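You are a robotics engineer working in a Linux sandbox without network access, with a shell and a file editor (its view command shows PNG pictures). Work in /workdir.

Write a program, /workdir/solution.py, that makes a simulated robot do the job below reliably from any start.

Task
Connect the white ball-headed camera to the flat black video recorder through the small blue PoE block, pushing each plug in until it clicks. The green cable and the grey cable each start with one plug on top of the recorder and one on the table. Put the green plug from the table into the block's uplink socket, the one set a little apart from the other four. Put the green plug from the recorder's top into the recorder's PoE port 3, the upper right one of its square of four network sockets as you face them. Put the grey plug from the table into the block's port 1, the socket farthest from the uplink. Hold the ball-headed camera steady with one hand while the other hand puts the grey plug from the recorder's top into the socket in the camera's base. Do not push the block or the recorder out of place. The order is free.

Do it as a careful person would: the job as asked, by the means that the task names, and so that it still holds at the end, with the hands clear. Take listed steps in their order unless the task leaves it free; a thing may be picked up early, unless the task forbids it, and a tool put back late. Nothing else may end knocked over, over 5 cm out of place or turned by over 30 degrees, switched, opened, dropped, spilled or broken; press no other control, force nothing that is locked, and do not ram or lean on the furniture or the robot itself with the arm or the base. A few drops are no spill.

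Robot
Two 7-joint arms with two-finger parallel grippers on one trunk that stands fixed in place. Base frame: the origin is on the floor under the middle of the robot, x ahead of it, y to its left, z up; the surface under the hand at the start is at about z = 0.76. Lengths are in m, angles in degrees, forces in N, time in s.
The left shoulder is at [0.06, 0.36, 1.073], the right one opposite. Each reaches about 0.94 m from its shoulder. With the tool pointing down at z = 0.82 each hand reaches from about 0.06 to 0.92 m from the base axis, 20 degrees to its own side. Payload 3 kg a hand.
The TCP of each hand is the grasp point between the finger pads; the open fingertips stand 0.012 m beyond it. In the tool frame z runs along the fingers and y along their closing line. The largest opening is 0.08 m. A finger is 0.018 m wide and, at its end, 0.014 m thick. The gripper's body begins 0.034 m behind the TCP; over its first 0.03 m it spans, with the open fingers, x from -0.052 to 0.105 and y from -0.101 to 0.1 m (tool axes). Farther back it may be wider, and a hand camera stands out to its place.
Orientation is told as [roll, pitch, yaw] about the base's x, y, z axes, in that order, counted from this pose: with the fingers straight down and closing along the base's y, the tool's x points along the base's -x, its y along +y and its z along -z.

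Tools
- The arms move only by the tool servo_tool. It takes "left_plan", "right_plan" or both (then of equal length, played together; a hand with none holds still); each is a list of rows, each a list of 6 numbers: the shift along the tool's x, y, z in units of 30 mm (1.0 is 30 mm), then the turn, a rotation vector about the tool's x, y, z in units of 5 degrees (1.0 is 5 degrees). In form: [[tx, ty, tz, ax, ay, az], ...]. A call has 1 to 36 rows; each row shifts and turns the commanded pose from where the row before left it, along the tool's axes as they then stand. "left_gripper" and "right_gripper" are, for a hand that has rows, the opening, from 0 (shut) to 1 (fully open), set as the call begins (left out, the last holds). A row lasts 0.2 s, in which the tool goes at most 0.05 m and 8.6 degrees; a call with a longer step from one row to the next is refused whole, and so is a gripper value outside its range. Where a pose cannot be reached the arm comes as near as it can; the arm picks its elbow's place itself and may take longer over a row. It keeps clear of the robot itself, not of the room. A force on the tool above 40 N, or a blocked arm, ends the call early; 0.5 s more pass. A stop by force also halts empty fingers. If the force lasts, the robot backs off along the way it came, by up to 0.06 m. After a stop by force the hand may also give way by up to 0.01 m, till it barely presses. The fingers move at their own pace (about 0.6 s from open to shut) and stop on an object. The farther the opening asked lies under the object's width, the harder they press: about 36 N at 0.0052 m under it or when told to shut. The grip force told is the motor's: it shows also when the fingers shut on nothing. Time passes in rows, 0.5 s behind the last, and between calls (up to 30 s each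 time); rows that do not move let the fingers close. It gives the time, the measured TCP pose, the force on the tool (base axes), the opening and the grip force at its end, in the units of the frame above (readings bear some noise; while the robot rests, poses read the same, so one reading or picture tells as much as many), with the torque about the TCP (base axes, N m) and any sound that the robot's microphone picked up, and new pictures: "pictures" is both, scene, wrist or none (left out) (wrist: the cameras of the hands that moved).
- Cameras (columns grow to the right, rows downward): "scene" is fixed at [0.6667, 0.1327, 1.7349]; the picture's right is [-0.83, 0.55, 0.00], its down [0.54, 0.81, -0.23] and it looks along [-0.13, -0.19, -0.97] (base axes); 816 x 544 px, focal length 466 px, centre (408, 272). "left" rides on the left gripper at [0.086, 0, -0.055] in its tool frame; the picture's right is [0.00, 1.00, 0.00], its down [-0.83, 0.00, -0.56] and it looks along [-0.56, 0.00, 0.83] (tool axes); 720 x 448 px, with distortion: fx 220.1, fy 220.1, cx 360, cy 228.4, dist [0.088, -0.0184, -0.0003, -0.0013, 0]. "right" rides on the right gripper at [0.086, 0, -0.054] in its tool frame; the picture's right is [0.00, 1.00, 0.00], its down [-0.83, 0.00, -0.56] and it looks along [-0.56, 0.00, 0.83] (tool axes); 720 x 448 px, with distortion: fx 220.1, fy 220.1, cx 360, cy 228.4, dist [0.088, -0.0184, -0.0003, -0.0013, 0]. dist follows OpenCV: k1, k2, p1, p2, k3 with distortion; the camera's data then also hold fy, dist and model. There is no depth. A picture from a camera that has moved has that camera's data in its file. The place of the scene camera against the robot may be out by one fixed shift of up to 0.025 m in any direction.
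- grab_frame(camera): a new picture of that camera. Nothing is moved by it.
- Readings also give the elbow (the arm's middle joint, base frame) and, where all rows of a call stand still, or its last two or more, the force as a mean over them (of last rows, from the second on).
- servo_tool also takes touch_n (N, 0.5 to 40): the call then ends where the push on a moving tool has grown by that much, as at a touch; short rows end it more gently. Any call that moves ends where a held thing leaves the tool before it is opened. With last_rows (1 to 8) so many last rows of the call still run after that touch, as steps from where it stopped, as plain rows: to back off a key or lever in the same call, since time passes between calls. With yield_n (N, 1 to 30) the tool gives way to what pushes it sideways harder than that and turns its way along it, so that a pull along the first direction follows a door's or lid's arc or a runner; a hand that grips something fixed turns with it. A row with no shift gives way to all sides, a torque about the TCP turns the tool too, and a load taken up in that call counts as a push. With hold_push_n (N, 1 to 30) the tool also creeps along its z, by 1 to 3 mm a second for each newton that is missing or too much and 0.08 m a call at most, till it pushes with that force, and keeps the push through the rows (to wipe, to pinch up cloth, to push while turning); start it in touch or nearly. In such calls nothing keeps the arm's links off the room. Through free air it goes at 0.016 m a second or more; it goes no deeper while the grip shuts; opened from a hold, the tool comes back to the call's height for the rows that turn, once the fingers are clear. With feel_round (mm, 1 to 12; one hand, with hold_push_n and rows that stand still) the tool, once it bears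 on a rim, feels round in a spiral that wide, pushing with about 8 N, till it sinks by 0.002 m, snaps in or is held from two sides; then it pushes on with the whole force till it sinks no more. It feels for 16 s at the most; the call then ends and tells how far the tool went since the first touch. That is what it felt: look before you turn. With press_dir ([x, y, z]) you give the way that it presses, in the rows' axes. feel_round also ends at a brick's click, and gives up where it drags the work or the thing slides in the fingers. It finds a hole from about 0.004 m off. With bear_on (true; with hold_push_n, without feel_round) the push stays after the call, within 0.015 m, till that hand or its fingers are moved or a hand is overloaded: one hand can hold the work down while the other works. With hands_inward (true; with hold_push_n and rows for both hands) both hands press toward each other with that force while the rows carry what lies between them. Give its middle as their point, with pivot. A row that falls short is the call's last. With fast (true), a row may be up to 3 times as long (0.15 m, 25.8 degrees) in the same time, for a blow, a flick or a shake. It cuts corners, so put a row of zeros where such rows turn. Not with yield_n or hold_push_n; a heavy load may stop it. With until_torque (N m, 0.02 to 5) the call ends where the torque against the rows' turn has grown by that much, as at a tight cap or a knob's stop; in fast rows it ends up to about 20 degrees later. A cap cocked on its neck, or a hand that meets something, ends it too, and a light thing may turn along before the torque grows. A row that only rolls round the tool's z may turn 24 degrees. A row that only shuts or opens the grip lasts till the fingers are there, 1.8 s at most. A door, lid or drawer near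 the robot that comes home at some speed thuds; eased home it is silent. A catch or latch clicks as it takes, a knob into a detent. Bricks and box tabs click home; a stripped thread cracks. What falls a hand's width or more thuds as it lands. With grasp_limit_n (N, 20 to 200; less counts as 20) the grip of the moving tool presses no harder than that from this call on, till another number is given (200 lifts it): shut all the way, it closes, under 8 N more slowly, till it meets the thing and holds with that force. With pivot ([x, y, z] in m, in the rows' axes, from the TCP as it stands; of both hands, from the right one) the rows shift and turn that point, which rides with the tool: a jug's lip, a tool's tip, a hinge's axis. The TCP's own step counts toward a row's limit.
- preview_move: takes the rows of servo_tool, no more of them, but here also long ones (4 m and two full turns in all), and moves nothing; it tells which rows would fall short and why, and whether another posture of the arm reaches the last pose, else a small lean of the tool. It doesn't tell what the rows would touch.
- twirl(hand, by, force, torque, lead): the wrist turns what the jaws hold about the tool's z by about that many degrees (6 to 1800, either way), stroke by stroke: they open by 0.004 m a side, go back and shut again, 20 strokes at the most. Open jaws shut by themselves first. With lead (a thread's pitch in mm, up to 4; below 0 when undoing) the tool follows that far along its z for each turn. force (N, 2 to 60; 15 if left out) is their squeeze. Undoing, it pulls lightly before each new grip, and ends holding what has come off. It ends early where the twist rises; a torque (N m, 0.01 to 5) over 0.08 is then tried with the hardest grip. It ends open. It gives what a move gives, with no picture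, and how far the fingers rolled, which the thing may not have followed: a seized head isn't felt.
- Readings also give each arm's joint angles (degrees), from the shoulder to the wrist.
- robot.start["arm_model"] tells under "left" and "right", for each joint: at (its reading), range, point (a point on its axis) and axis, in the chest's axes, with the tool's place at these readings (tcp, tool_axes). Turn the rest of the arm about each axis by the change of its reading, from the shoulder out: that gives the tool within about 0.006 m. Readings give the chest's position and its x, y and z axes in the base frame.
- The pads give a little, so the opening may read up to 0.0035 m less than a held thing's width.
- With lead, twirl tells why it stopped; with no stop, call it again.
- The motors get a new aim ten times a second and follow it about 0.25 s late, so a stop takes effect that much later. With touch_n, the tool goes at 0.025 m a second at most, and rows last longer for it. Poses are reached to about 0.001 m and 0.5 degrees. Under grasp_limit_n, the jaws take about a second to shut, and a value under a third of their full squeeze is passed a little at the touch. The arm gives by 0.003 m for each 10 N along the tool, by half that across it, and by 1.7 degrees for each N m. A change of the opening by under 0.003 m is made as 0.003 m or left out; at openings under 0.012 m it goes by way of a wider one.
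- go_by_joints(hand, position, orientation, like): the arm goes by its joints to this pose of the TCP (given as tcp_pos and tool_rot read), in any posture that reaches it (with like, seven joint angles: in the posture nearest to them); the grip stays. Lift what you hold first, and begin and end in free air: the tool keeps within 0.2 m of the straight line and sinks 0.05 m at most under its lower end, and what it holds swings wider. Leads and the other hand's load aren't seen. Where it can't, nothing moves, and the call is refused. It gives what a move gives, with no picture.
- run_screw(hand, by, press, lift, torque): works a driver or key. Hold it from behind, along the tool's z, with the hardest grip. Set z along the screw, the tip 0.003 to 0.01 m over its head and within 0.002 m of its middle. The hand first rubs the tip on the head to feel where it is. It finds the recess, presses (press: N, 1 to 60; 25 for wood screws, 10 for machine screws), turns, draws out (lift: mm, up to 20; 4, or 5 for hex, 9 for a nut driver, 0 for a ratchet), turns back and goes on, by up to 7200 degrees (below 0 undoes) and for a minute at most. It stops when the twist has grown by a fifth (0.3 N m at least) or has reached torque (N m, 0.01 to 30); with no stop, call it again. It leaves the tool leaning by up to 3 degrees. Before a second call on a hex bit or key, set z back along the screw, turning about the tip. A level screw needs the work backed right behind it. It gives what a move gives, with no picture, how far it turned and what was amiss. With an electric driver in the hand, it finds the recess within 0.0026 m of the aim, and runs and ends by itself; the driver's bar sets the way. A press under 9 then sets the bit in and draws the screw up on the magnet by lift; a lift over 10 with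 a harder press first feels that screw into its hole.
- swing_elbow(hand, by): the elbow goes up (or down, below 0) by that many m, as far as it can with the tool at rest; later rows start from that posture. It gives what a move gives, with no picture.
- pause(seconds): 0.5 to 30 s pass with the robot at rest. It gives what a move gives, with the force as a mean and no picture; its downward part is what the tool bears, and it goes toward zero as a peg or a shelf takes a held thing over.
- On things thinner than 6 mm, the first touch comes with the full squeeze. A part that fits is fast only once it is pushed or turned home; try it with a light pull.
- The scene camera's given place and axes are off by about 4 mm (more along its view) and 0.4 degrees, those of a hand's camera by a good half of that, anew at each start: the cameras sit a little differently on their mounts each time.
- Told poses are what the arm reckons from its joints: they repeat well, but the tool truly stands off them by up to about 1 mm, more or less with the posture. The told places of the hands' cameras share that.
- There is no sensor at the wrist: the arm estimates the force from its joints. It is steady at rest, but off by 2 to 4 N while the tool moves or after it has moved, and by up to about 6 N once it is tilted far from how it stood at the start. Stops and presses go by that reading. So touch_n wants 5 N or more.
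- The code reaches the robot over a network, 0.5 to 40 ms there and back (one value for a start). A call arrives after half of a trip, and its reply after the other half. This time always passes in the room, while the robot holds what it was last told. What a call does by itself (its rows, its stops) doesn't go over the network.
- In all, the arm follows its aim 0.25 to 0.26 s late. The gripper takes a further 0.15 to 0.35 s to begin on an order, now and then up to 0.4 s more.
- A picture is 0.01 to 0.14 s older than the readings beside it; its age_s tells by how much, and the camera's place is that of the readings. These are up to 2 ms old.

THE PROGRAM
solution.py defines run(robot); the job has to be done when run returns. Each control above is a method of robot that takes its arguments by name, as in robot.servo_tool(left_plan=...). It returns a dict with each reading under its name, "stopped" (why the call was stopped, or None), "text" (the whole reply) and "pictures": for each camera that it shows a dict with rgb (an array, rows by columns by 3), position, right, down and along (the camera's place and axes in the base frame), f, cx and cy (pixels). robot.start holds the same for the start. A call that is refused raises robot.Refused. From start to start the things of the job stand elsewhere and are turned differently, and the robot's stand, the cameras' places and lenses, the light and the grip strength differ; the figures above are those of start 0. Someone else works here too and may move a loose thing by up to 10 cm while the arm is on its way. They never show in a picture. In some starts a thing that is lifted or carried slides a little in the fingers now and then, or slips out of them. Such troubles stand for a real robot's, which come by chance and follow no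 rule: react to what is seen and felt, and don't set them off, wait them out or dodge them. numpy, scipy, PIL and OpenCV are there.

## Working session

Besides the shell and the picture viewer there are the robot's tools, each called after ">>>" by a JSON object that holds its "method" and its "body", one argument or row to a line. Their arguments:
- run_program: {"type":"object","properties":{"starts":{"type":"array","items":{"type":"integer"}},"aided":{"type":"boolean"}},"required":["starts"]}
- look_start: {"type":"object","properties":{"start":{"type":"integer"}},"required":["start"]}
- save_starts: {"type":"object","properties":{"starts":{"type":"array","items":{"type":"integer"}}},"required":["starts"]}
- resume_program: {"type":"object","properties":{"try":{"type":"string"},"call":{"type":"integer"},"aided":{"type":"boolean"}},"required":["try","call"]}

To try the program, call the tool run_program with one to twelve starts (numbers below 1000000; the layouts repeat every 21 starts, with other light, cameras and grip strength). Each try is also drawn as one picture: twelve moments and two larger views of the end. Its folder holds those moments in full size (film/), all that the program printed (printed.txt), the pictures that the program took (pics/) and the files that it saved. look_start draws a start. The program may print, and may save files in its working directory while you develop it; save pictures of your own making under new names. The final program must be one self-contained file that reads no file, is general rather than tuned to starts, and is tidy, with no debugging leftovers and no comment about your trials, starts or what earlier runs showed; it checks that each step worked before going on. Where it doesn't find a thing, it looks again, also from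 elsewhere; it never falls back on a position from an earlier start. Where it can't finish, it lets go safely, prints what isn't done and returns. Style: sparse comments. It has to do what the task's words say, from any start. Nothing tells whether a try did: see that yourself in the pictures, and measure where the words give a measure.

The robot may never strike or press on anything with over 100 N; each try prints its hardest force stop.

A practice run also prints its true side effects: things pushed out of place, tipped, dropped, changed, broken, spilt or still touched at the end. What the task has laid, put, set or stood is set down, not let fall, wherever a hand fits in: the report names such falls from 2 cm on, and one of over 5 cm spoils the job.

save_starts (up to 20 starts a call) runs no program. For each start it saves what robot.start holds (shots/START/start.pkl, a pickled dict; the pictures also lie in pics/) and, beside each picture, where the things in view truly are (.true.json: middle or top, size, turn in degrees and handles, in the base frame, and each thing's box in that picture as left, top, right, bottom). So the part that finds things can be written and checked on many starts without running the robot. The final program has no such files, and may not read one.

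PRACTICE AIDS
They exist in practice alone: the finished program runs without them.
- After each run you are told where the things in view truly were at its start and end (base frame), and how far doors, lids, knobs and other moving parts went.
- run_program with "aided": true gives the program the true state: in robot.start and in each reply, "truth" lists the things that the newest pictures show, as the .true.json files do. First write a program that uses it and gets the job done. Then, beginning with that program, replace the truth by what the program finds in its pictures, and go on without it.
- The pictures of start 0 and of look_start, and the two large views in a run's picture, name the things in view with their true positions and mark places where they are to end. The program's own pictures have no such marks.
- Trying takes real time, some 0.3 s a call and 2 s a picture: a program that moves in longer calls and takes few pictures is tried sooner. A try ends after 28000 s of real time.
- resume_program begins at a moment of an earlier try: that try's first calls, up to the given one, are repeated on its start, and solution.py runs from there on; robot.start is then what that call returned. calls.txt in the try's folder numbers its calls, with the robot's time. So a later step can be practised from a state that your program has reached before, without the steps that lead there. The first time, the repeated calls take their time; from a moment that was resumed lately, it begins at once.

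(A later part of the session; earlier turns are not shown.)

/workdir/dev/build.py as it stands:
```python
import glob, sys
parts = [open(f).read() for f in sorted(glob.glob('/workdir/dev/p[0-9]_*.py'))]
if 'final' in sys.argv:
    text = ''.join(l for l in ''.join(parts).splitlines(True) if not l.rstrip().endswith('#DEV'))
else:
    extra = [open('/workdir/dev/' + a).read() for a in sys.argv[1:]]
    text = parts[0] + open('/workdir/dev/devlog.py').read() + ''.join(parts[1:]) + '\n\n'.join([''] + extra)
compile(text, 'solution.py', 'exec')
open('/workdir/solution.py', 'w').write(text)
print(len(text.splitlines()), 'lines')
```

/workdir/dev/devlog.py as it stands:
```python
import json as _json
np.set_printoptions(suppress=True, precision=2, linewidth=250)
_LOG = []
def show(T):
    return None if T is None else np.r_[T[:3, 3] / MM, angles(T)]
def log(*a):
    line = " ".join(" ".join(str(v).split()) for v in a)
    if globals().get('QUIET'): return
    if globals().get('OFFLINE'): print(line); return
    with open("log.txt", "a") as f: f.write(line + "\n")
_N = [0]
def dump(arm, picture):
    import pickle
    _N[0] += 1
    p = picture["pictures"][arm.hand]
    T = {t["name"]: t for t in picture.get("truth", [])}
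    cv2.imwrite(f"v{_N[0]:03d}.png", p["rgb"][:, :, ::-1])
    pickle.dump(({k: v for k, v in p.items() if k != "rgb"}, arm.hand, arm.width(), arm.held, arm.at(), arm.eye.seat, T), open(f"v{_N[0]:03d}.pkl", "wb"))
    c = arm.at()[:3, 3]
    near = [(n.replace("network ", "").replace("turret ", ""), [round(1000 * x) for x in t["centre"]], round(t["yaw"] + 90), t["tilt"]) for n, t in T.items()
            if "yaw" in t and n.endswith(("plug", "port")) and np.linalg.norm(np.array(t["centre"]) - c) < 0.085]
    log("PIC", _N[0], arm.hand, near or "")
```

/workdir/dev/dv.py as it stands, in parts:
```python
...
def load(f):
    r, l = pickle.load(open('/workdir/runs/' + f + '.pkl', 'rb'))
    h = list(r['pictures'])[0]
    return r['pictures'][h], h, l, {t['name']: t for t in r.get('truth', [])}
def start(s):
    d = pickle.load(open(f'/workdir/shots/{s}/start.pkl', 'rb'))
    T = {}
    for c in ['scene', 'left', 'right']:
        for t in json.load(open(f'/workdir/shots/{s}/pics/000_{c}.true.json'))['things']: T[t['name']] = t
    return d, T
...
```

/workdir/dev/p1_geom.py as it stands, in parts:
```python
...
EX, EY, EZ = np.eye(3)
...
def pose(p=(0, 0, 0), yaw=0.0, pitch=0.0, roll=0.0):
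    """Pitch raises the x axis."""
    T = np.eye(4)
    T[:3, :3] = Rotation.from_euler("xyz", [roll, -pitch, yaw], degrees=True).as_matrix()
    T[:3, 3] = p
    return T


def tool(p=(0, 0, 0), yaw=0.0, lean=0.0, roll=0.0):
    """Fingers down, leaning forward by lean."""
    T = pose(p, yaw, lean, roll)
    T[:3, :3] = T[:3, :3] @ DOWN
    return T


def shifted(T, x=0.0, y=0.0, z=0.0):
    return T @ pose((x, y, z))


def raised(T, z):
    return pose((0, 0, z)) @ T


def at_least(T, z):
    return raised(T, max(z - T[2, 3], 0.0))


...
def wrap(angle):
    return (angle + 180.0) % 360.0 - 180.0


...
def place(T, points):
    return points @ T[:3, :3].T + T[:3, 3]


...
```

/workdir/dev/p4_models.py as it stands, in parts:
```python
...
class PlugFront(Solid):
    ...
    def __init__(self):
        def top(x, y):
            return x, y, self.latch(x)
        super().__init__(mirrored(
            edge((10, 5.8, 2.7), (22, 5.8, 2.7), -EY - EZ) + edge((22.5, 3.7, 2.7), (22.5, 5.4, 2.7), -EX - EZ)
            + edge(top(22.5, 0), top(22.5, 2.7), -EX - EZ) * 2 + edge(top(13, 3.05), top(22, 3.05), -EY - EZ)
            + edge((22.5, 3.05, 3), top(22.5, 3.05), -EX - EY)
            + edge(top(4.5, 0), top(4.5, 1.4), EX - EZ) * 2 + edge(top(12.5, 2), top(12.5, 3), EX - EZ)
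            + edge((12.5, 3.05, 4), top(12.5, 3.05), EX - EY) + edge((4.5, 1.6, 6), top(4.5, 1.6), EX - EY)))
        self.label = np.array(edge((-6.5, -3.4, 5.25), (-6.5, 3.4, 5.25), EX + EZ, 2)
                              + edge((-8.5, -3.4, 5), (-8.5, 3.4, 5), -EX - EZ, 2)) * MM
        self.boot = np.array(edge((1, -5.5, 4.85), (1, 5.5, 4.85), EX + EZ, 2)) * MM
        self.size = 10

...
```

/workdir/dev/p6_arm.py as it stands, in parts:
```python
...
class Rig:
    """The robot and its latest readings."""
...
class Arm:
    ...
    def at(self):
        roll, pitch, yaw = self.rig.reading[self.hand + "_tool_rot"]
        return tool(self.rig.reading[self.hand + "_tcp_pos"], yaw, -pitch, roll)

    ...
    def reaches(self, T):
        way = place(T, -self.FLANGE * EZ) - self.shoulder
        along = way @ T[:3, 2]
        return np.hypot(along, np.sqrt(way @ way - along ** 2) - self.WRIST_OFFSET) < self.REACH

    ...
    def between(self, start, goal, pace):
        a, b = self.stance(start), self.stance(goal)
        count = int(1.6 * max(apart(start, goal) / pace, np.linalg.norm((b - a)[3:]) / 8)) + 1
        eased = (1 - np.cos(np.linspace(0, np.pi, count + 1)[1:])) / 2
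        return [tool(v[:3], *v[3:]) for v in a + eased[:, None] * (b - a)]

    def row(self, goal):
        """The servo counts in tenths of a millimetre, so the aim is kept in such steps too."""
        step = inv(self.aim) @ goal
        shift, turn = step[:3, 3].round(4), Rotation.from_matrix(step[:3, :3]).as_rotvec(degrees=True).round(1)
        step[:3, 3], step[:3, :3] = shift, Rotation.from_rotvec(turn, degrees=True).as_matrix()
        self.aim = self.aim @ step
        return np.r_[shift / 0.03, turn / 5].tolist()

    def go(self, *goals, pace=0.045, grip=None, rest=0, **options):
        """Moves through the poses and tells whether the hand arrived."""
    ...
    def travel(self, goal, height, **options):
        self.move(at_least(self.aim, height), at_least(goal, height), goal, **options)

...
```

```bash
cd /workdir; cat dev/x3.py | head -40; grep -n " 25[0-9]\.[0-9] s\| 26[0-9]\.[0-9] s\| 27[0-9]\.[0-9] s" runs/014_start4/calls.txt; python3 - <<'EOF'
import pickle
d=pickle.load(open('/workdir/shots/4/start.pkl','rb'))
print(d['arm_model']['left']); print(d['arm_model']['right']['point'])
EOF
```

```text
def nose(arm, socket):
    return place(inv(socket) @ arm.at() @ arm.held, NOSE * MM * EX) / MM

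def follow(link, view):
    d = link.device
    g, _ = search(d.face, d.pose, [view], 0.5, link.where, x=(6, 1), y=(2, 0.5), yaw=(3, 1))
    T, share = fit(d.face, g, [view], (2, 1, 0.15, 0, 0, 1.5), link.where)
    return T, share

def run(robot):
    global QUIET
    job = Job(robot); rng = np.random.default_rng(int(robot.start['left_tcp_pos'][0] * 1e4))
    job.survey(job.links)
    for link in job.links[2], job.links[0], job.links[1], job.links[3]:
        arm, lean = job.choose(link); job.other(arm).park()
        log('connect', link.words, arm.hand, lean)
        job.pick(arm, link, lean); job.carry(arm, link)
        if link.device is job.turret: job.hold_turret(job.other(arm))
        def prepare():
            views = job.inspect(arm, link)
            arm.move(arm.holding(before(link.socket(), 14)), pace=0.01, rest=2)
            views.append(arm.look()); arm.look_at_plug(views[-1]); link.device.track(views, link.where, 2, 0)
        prepare()
        S = link.socket()
        if link.device is not job.block:
            for k in range(30):
                y, z = (rng.uniform(-2.2, 2.2), rng.uniform(-.3, .3)) if k % 2 else (rng.uniform(-.2, .2), rng.uniform(-2.2, 2))
                QUIET = True
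                arm.go(arm.holding(before(S, 1, y, z)), pace=0.01, rest=1); a = nose(arm, S); f0 = arm.force()
                arm.go(arm.holding(before(S, -6.5, y, z)), pace=0.005, rest=2); b = nose(arm, S); f = S[:3, :3].T @ (arm.force() - f0)
                arm.go(arm.holding(before(S, 1, y, z)), pace=0.01)
                QUIET = False
                log('PROBE', link.device.name, round(y, 2), round(z + RIDE_HEIGHT, 2), b, f)
                if k % 10 == 9:
                    prepare(); S = link.socket()
        ride = rng.choice([0.3, -0.2, -0.7]) if link.device is job.block else 0
        log('RIDE', ride + RIDE_HEIGHT)
        for attempt in range(3):
            arm.go(arm.holding(before(S, 3, 0, ride)), pace=0.01, rest=1); f0 = arm.force()
            c = job.rig.clicks
179:179 250.9 s servo_tool
180:180 252.6 s servo_tool
181:181 252.6 s grab_frame
182:182 257.8 s servo_tool
183:183 265.5 s servo_tool
184:184 266.6 s servo_tool
185:185 269.5 s servo_tool
186:186 269.5 s grab_frame
187:187 270.5 s servo_tool
188:188 273.8 s servo_tool
189:189 275.6 s servo_tool
190:190 277.1 s servo_tool
191:191 277.1 s grab_frame
192:192 278.2 s servo_tool
193:193 279.8 s servo_tool
{'at': [11.88, -12.98, 5.87, 135.76, 1.52, 57.24, 16.74], 'range': [[-164.0, 164.0], [-99.0, 99.0], [-164.0, 164.0], [6.0, 174.0], [-164.0, 164.0], [-33.0, 179.0], [-209.0, 119.0]], 'point': [[0.06, 0.36, 0.0], [0.06, 0.36, 0.0], [-0.0095, 0.3746, 0.3079], [0.067, 0.3499, 0.3264], [0.4182, 0.2419, 0.1874], [0.4182, 0.2419, 0.1874], [0.5023, 0.2166, 0.0803]], 'axis': [[0.0, 0.0, -1.0], [0.2058, 0.9786, 0.0], [0.2199, -0.0462, -0.9744], [0.3022, 0.953, 0.023], [-0.8046, 0.2421, 0.5422], [0.2886, 0.9575, 0.0007], [0.001, -0.0011, 1.0]], 'slides': [False, False, False, False, False, False, False], 'tcp':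 [0.5022, 0.2167, -0.0197], 'tool_axes': [[-1.0, 0.0005, 0.001], [0.0005, 1.0, 0.0011], [-0.001, 0.0011, -1.0]]}
[[0.06, -0.36, 0.0], [0.06, -0.36, 0.0], [0.0085, -0.3714, 0.3116], [0.0858, -0.3461, 0.3253], [0.4336, -0.2357, 0.18], [0.4336, -0.2357, 0.18], [0.5176, -0.2095, 0.073]]
```

```bash
cd /workdir; sed -i 's/edge((-6.5, -3.4, 5.25), (-6.5, 3.4, 5.25)/edge((-6.5, -3.4, 4.95), (-6.5, 3.4, 4.95)/; s/edge((-8.5, -3.4, 5), (-8.5, 3.4, 5)/edge((-8.5, -3.4, 4.7), (-8.5, 3.4, 4.7)/; s/edge((1, -5.5, 4.85), (1, 5.5, 4.85)/edge((1, -5.5, 4.65), (1, 5.5, 4.65)/' dev/p4_models.py; python3 dev/t_held.py 013 014 | head -5
cat > dev/x4.py <<'EOF'
def bare(rig, hand):
    a = Arm.__new__(Arm); a.rig, a.hand, a.side = rig, hand, 1 if hand == 'left' else -1
    a.shoulder = np.array([0.06, 0.36 * a.side, 1.073]); a.aim = a.at(); a.held = None
    return a

def preview(arm, *goals):
    aim = arm.aim; path = (aim,) + goals
    rows = [arm.row(T) for A, B in zip(path, path[1:]) for T in arm.between(A, B, 0.02)]
    arm.aim = aim
    return arm.rig.robot.preview_move(**{arm.hand + '_plan': rows})

def run(robot):
    rig = Rig(robot); L, R = bare(rig, 'left'), bare(rig, 'right')
    ball = pose((0.7205, 0.0205, 0.76 + 0.0515))
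    R.go(tool((0.58, -0.06, 0.83), 0, 20))
    first = True
    for lean, roll in ((14, 0), (14, 18), (14, -18), (18, 18), (8, 18), (14, 28)):
        G = shifted(ball @ tool((0, 0, 0), 180, lean, roll), x=0.004, z=-0.007)
        if first: L.travel(pose(0.22 * EY) @ at_least(G, 0.93), 0.95, grip=1)
        L.go(raised(G, 0.07)); L.go(raised(G, 0.012), pace=0.02)
        log('HOLDER', lean, roll, L.reaches(G), rig.reading['left_elbow'], rig.reading['left_joint angles'], place(L.at(), -0.207 * EZ))
        r = preview(R, tool((0.605, -0.005, 0.82), 0, 20), tool((0.605, 0.045, 0.82), 0, 20), tool((0.605, 0.1, 0.82), 0, 20))
        log(r['text'] if isinstance(r, dict) else r, list(r) if first else '')
        r = preview(R, tool((0.605, -0.03, 0.785), 0, 20), tool((0.61, 0.02, 0.782), 0, 20), tool((0.642, 0.02, 0.782), 0, 20))
        log(r['text'])
        R.go(tool((0.605, 0.1, 0.83), 0, 20), pace=0.01); log(rig.reading['text'] if first else '')
        R.go(tool((0.58, -0.06, 0.83), 0, 20))
        L.go(raised(G, 0.07))
        first = False
EOF
python3 dev/build.py x4.py
```

```text
339 ok 0.9262536873156342
0 11 9 old 2.18 1.99 new 0.89 0.58 dz 0.1
11 14 45 old 2.07 2.76 new 0.1 1.42 dz -0.01
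14 17 37 old 1.94 0.86 new 0.51 0.37 dz -0.03
17 40 222 old 0.67 2.74 new 0.41 0.58 dz 0.03
1036 lines
```

>>> {"method": "resume_program", "body": {
  "try": "014_start4",
  "call": 182,
  "aided": true
}}

```text
start 4: the program ran to its end; ended at 331 s after 45 calls; force stops 0; side effects: grey plug a is still touched; picture: runs/015_start4/film.png
truly, at the start (base frame, m): second green network plug middle [0.82, 0.18, 0.765], turned -90.0 degrees; poe block uplink port middle [0.943, 0.209, 0.774], turned -90.0 degrees; first green network plug middle [0.792, -0.306, 0.813], turned -55.0 degrees; third poe port middle [0.725, -0.244, 0.791], turned -55.0 degrees; second grey network plug middle [0.79, 0.29, 0.765], turned -90.0 degrees; first poe block port middle [0.943, 0.299, 0.774], turned -90.0 degrees; turret camera middle [0.71, 0.02, 0.776], turned -90.0 degrees; first grey network plug middle [0.77, -0.18, 0.812], turned -90.0 degrees; turret camera network port middle [0.666, 0.02, 0.771], turned -90.0 degrees; first grey network plug latch middle [0.784, -0.18, 0.816], turned to -0.0 degrees (shut 0.0, open 8.0); recorder poe adapter lead middle [0.641, 0.368, 0.765]; recorder poe power plug middle [0.6, 0.41, 0.765], turned 180.0 degrees; camera adapter lead middle [0.69, 0.373, 0.771]; first green network plug latch middle [0.802, -0.298, 0.818], turned to -0.0 degrees (shut 0.0, open 8.0); turret camera head middle [0.717, 0.02, 0.817], turned to -0.0 degrees (shut 0.0, open 60.0); grey network cable middle [0.72, 0.0, 0.768]
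truly, at the end (base frame, m): second green network plug middle [0.818, 0.184, 0.765], turned -86.0 degrees; poe block uplink port middle [0.944, 0.209, 0.774], turned -90.0 degrees; first green network plug middle [0.711, -0.254, 0.79], turned -55.0 degrees; third poe port middle [0.725, -0.244, 0.791], turned -55.0 degrees; second grey network plug middle [0.79, 0.29, 0.765], turned -92.0 degrees; first poe block port middle [0.944, 0.299, 0.774], turned -90.0 degrees; turret camera middle [0.71, 0.017, 0.776], turned -90.0 degrees; first grey network plug middle [0.588, -0.06, 0.82], turned -90.0 degrees; turret camera network port middle [0.666, 0.017, 0.771], turned -90.0 degrees; first grey network plug latch middle [0.601, -0.06, 0.825], turned to -0.0 degrees (shut 0.0, open 8.0); turret camera head middle [0.717, 0.017, 0.817], turned to -1.6 degrees (shut 0.0, open 60.0); grey network cable middle [0.7, 0.04, 0.773]; green network cable middle [0.827, -0.113, 0.789]; second blue network plug latch middle [0.911, 0.07, 0.77], turned to -0.0 degrees (shut 0.0, open 8.0); second green network plug latch middle [0.831, 0.185, 0.77], turned to -0.0 degrees (shut 0.0, open 8.0); second blue network plug middle [0.925, 0.07, 0.765], turned 90.0 degrees
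truly, parts that move: first grey network plug latch turns from 0 (shut) to 8 (open) degrees: -0 at the start, -0 to -0 on the way, -0 at the end; first green network plug latch turns from 0 (shut) to 8 (open) degrees: -0 at the start, -0 to -0 on the way, -0 at the end; turret camera head turns from 0 (shut) to 60 (open) degrees: -0 at the start, -1.6 to -0 on the way, -1.6 at the end; second grey network plug latch turns from 0 (shut) to 8 (open) degrees: -0 at the start, -0 to -0 on the way, -0 at the end; second green network plug latch turns from 0 (shut) to 8 (open) degrees: -0 at the start, -0 to -0 on the way, -0 at the end; first blue network plug latch turns from 0 (shut) to 8 (open) degrees: -0 at the start, -0 to -0 on the way, -0 at the end; second blue network plug latch turns from 0 (shut) to 8 (open) degrees: -0 at the start, -0 to -0 on the way, -0 at the end; first left outlet switch turns from -12 (shut) to 12 (open) degrees: 12 at the start, 12 to 12 on the way, 12 at the end
```

```bash
cd /workdir; cut -c1-420 runs/015_start4/log.txt
```

```text
go right 259.1 [580. -60. 830. 0. 20. 0.] err [ 0.1 0.1 -0.5] 0.2 F [0. 0.6 0.6] 0.0123 40.3    
go left 267.9 [ 726.07 240.5 930. -180. 14. 0. ] err [0.83 0.9 1. ] 0.6 F [ 0.3 -0.6 1.2] 0.0796 0.1    
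go left 270.0 [ 726.07 20.5 887.32 -180. 14. 0. ] err [ 1.13 1.1 -1.02] 0.6 F [0.5 0.8 1.4] 0.0796 0.1    
go left 271.5 [ 726.07 20.5 829.32 -180. 14. 0. ] err [ 1.93 0.8 -0.32] 0.5 F [0.2 1.3 2.3] 0.0796 0.1    
HOLDER 14 0 True [0.351, 0.2209, 1.1252] [25.6, 66.1, -0.2, 47.2, 6.0, 79.3, -155.9] [0.78 0.02 1.03]
right hand would fall short: row 6, 7, 8, 9, 10, 11, 12, 13, 14 (row 6: the arm would meet the other arm; short by 0.007 m and 0.0 degrees; no clear posture reaches the last pose from here; it does with the tool turned by [10.0, -11.0, 4.0] degrees about the base axes) ['stopped', 'text', 'right hand would fall short', 'truth', 'pictures']
every row is in reach
go right 274.4 [605. 100. 830. 0. 20. 0.] err [-15.9 -99.2 -0.6] 0.2 F [-0.3 0.5 -0.1] 0.0123 40.3   SHORT 
t: 274.4 left_tcp_pos: [0.7281, 0.0213, 0.8292] left_tool_rot: [-0.3, -13.7, -179.5] left_force: [0.3, 0.9, 2.0] left_moment: [0.01, -0.01, -0.23] left_width: 0.0796 left_grasp_force: 0.0 left_joint angles: [25.6, 66.1, -0.2, 47.3, 6.0, 79.3, -155.9] left_elbow: [0.351, 0.2208, 1.126] right_tcp_pos: [0.5891, 0.0008, 0.8294] right_tool_rot: [0.1, -19.9, -0.1] right_force: [-0.3, 0.5, -0.1] right_moment: [0.01, -0.2, -
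go right 275.5 [580. -60. 830. 0. 20. 0.] err [-0.5 -0.2 0.3] 0.2 F [-0.2 1.4 0. ] 0.0123 39.7    
go left 276.6 [ 726.07 20.5 887.32 -180. 14. 0. ] err [ 2.03 1.1 -0.12] 0.6 F [-0.2 0.3 0. ] 0.0796 0.1    
go left 278.0 [ 725.99 22.66 886.99 -180. 14. 18. ] err [ 2.21 1.84 -0.29] 0.2 F [-0.2 0. 0.2] 0.0796 0.2    
go left 279.5 [ 725.99 22.66 828.99 -180. 14. 18. ] err [ 1.51 1.24 -0.19] 0.2 F [0. 0.6 0.9] 0.0796 0.1    
HOLDER 14 18 True [0.352, 0.2511, 1.1719] [19.3, 57.7, 4.4, 65.2, 20.0, 64.4, -165.7] [0.77 0.09 1.02]
every row is in reach 
every row is in reach
go right 285.2 [605. 100. 830. 0. 20. 0.] err [0. 0.2 0.5] 0.5 F [0.5 1.1 0.2] 0.0123 39.4    

go right 286.9 [580. -60. 830. 0. 20. 0.] err [-0.2 0.4 0. ] 0.4 F [ 0.3 0.7 -0.5] 0.0123 39.6    
go left 288.0 [ 725.99 22.66 886.99 -180. 14. 18. ] err [ 1.31 1.34 -0.39] 0.3 F [ 0. 0.7 -0.5] 0.0796 0.0    
go left 289.9 [ 725.99 18.34 886.99 -180. 14. -18. ] err [ 0.61 2.86 -0.69] 11.2 F [ 1.9 -0.2 0.8] 0.0796 0.1   SHORT 
go left 290.8 [ 725.99 18.34 828.99 -180. 14. -18. ] err [-0.19 3.26 52.01] 9.8 F [1.4 0.3 1.4] 0.0796 0.1   SHORT 
HOLDER 14 -18 False [0.348, 0.2098, 1.1049] [28.4, 69.7, -3.4, 32.7, 1.8, 93.3, -154.3] [ 0.77 -0.01 1.08]
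right hand would fall short: row 9, 10, 11, 12, 13, 14 (row 9: the arm would meet the other arm; short by 0.007 m and 0.0 degrees; no clear posture reaches the last pose from here; it does with the tool turned by [-14.0, 0.0, -5.0] degrees about the base axes) 
every row is in reach
go right 293.8 [605. 100. 830. 0. 20. 0.] err [-15.4 -99.8 0.2] 0.5 F [-0.3 0.7 0. ] 0.0123 40.0   SHORT 

go right 294.9 [580. -60. 830. 0. 20. 0.] err [-0.6 -0.1 0.2] 0.3 F [0.3 2.2 0.3] 0.0123 40.1    
go left 295.6 [ 725.99 18.34 886.99 -180. 14. -18. ] err [-1.39 3.66 -4.99] 9.3 F [0.5 1.3 0.4] 0.0796 0.0   SHORT 
go left 297.3 [ 726.36 22.66 886.6 -180. 18. 18. ] err [-0.86 -0.36 -0.8 ] 0.3 F [ 0.2 1.3 -0.3] 0.0796 0.1    
go left 298.9 [ 726.36 22.66 828.6 -180. 18. 18. ] err [-0.46 -0.26 -0.7 ] 0.3 F [-1.2 1.1 0.5] 0.0796 0.0    
HOLDER 18 18 True [0.3601, 0.2581, 1.1521] [16.4, 61.6, 8.8, 58.6, 16.4, 70.9, -162.4] [0.79 0.09 1.02]
every row is in reach 
every row is in reach
go right 304.6 [605. 100. 830. 0. 20. 0.] err [-0.3 -0.4 0.6] 0.3 F [ 0.4 1.2 -0.2] 0.0123 40.2    

go right 306.4 [580. -60. 830. 0. 20. 0.] err [-0.7 -0.5 -0.2] 0.3 F [-0.5 0.8 0.5] 0.0123 39.9    
go left 307.5 [ 726.36 22.66 886.6 -180. 18. 18. ] err [-0.26 0.24 -0.8 ] 0.3 F [ 0.5 -0.2 -0.6] 0.0796 0.0    
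go left 308.6 [ 725.39 22.66 887.54 -180. 8. 18. ] err [ 0.01 -0.06 -0.04] 0.5 F [-1.2 0.5 0.2] 0.0796 0.0    
go left 310.1 [ 725.39 22.66 829.54 -180. 8. 18. ] err [-0.19 0.34 -1.54] 0.5 F [-0.2 1. 1.5] 0.0796 0.1    
HOLDER 8 18 True [0.3461, 0.2581, 1.194] [17.4, 53.7, 7.9, 73.8, 16.9, 54.5, -166.4] [0.75 0.09 1.02]
every row is in reach 
every row is in reach
go right 316.6 [605. 100. 830. 0. 20. 0.] err [-0.2 -0.8 0.3] 0.3 F [-0.2 -0.2 -1.1] 0.0123 40.2    

go right 318.4 [580. -60. 830. 0. 20. 0.] err [-0.8 -0.6 0.6] 0.3 F [ 0.2 1.3 -1.4] 0.0123 39.8    
go left 319.5 [ 725.39 22.66 887.54 -180. 8. 18. ] err [-0.79 -0.46 -0.14] 0.4 F [0.7 1.2 0. ] 0.0796 0.0    
go left 320.6 [ 725.88 23.79 886.53 -180. 14. 28. ] err [ 0.02 -0.39 -0.13] 0.3 F [-0.7 0.4 -0.8] 0.0796 0.0    
go left 322.1 [ 725.88 23.79 828.53 -180. 14. 28. ] err [-1.08 -0.19 -1.13] 0.3 F [0.1 1.5 0.6] 0.0796 0.0    
HOLDER 14 28 True [0.3562, 0.2769, 1.1818] [12.5, 56.2, 12.0, 71.3, 24.7, 58.7, -170.9] [0.77 0.12 1. ]
every row is in reach 
every row is in reach
go right 327.8 [605. 100. 830. 0. 20. 0.] err [ 0.1 -0.5 0.2] 0.3 F [-0.3 0.9 0.1] 0.0123 39.7    

go right 329.6 [580. -60. 830. 0. 20. 0.] err [-0.7 0.2 0.3] 0.3 F [ 1. 1.6 -0.1] 0.0123 40.3    
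go left 330.7 [ 725.88 23.79 886.53 -180. 14. 28. ] err [-0.68 0.01 -0.73] 0.3 F [-1.1 2. -1.2] 0.0796 0.1    
```

```bash
cd /workdir
cat > dev/t_b.py <<'EOF'
exec(open('/workdir/dev/dv.py').read())
for s in range(21):
    d,T=start(s)
    def g(n):
        if n not in T: return '-'
        t=T[n]; return '%d,%d,%d'%(t['centre'][0]*1e3,t['centre'][1]*1e3,wrap(t['yaw']+90))
    print(s,'tur',g('turret camera'),'gr2',g('second green network plug'),'gy2',g('second grey network plug'),'upl',g('poe block uplink port'),'gr1',g('first green network plug'),'gy1',g('first grey network plug'),'p3',g('third poe port'),np.array(d['chest position']))
EOF
python3 dev/t_b.py
```

```text
0 tur 616,-22,5 gr2 720,130,0 gy2 690,240,0 upl 843,159,0 gr1 692,-356,35 gy1 670,-230,0 p3 625,-294,35 [-0.   -0.    1.07]
1 tur 604,-22,175 gr2 720,130,0 gy2 690,240,0 upl 843,159,0 gr1 691,-356,35 gy1 670,-230,-1 p3 625,-294,35 [0.   0.   1.07]
2 tur 651,135,6 gr2 720,280,0 gy2 690,390,0 upl 843,309,0 gr1 691,-206,35 gy1 670,-80,0 p3 625,-144,35 [-0.    0.    1.07]
3 tur 680,29,10 gr2 770,180,0 gy2 740,290,0 upl 893,209,0 gr1 741,-306,35 gy1 720,-180,0 p3 675,-244,35 [ 0.   -0.    1.07]
4 tur 710,20,0 gr2 820,180,0 gy2 790,290,0 upl 943,209,0 gr1 792,-306,35 gy1 770,-180,0 p3 725,-244,35 [-0.    0.    1.07]
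5 tur 671,86,-13 gr2 770,230,0 gy2 741,340,0 upl 893,259,0 gr1 741,-256,35 gy1 720,-130,0 p3 675,-194,35 [-0.    0.    1.07]
6 tur 610,70,0 gr2 720,230,0 gy2 690,340,0 upl 843,259,0 gr1 692,-256,35 gy1 670,-130,0 p3 - [ 0.   -0.    1.07]
7 tur 660,120,0 gr2 770,280,0 gy2 740,390,0 upl 893,309,0 gr1 742,-206,35 gy1 720,-80,0 p3 - [0.   0.   1.07]
8 tur 625,-10,-73 gr2 720,130,0 gy2 690,240,0 upl 843,159,0 gr1 692,-356,35 gy1 670,-230,0 p3 625,-294,35 [ 0.   -0.    1.07]
9 tur 660,20,0 gr2 770,180,0 gy2 740,290,0 upl 893,209,0 gr1 742,-306,35 gy1 720,-180,0 p3 - [ 0.   -0.    1.07]
10 tur 635,84,9 gr2 720,230,0 gy2 690,340,0 upl 843,259,0 gr1 692,-256,35 gy1 670,-130,0 p3 - [-0.   -0.    1.07]
11 tur 660,20,0 gr2 770,180,0 gy2 740,290,0 upl 893,209,0 gr1 742,-306,35 gy1 720,-180,0 p3 - [-0.    0.    1.07]
12 tur 710,20,0 gr2 820,180,0 gy2 790,290,0 upl 943,209,0 gr1 792,-306,35 gy1 770,-180,0 p3 725,-244,35 [ 0.   -0.    1.07]
13 tur 660,120,0 gr2 770,280,0 gy2 740,390,0 upl 893,309,0 gr1 742,-206,35 gy1 720,-80,0 p3 675,-144,35 [-0.   -0.    1.07]
14 tur 610,20,0 gr2 720,180,0 gy2 690,290,0 upl 843,209,0 gr1 692,-306,35 gy1 670,-180,0 p3 - [-0.   -0.    1.07]
15 tur 660,120,0 gr2 770,280,0 gy2 740,390,0 upl 893,309,0 gr1 742,-206,35 gy1 720,-80,0 p3 675,-144,35 [-0.    0.    1.07]
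16 tur 610,20,0 gr2 720,180,0 gy2 690,290,0 upl 843,209,0 gr1 692,-306,35 gy1 670,-180,0 p3 625,-244,35 [0.   0.   1.07]
17 tur 610,20,0 gr2 720,180,0 gy2 690,290,0 upl 843,209,0 gr1 692,-306,35 gy1 670,-180,0 p3 625,-244,35 [0.   0.   1.07]
18 tur 610,20,0 gr2 720,180,0 gy2 690,290,0 upl 843,209,0 gr1 692,-306,35 gy1 670,-180,0 p3 625,-244,35 [ 0.   -0.    1.07]
19 tur 610,20,0 gr2 720,180,0 gy2 690,290,0 upl 843,209,0 gr1 692,-306,35 gy1 670,-180,0 p3 625,-244,35 [0.   0.   1.07]
20 tur 610,20,0 gr2 720,180,0 gy2 690,290,0 upl 843,209,0 gr1 692,-306,35 gy1 670,-180,0 p3 - [-0.   -0.    1.07]
```

```bash
cd /workdir; ls runs/015_start4/film; python3 -c "
import cv2,glob,numpy as np
f=sorted(glob.glob('runs/015_start4/film/*'))
im=cv2.imread(f[-3]);print(im.shape)
cv2.imwrite('view/a.png',im)"
```

```text
00_0s.png
01_26s.png
02_44s.png
03_70s.png
04_89s.png
05_107s.png
06_136s.png
07_167s.png
08_197s.png
09_233s.png
10_285s.png
11_331s.png
(400, 640, 3)
```

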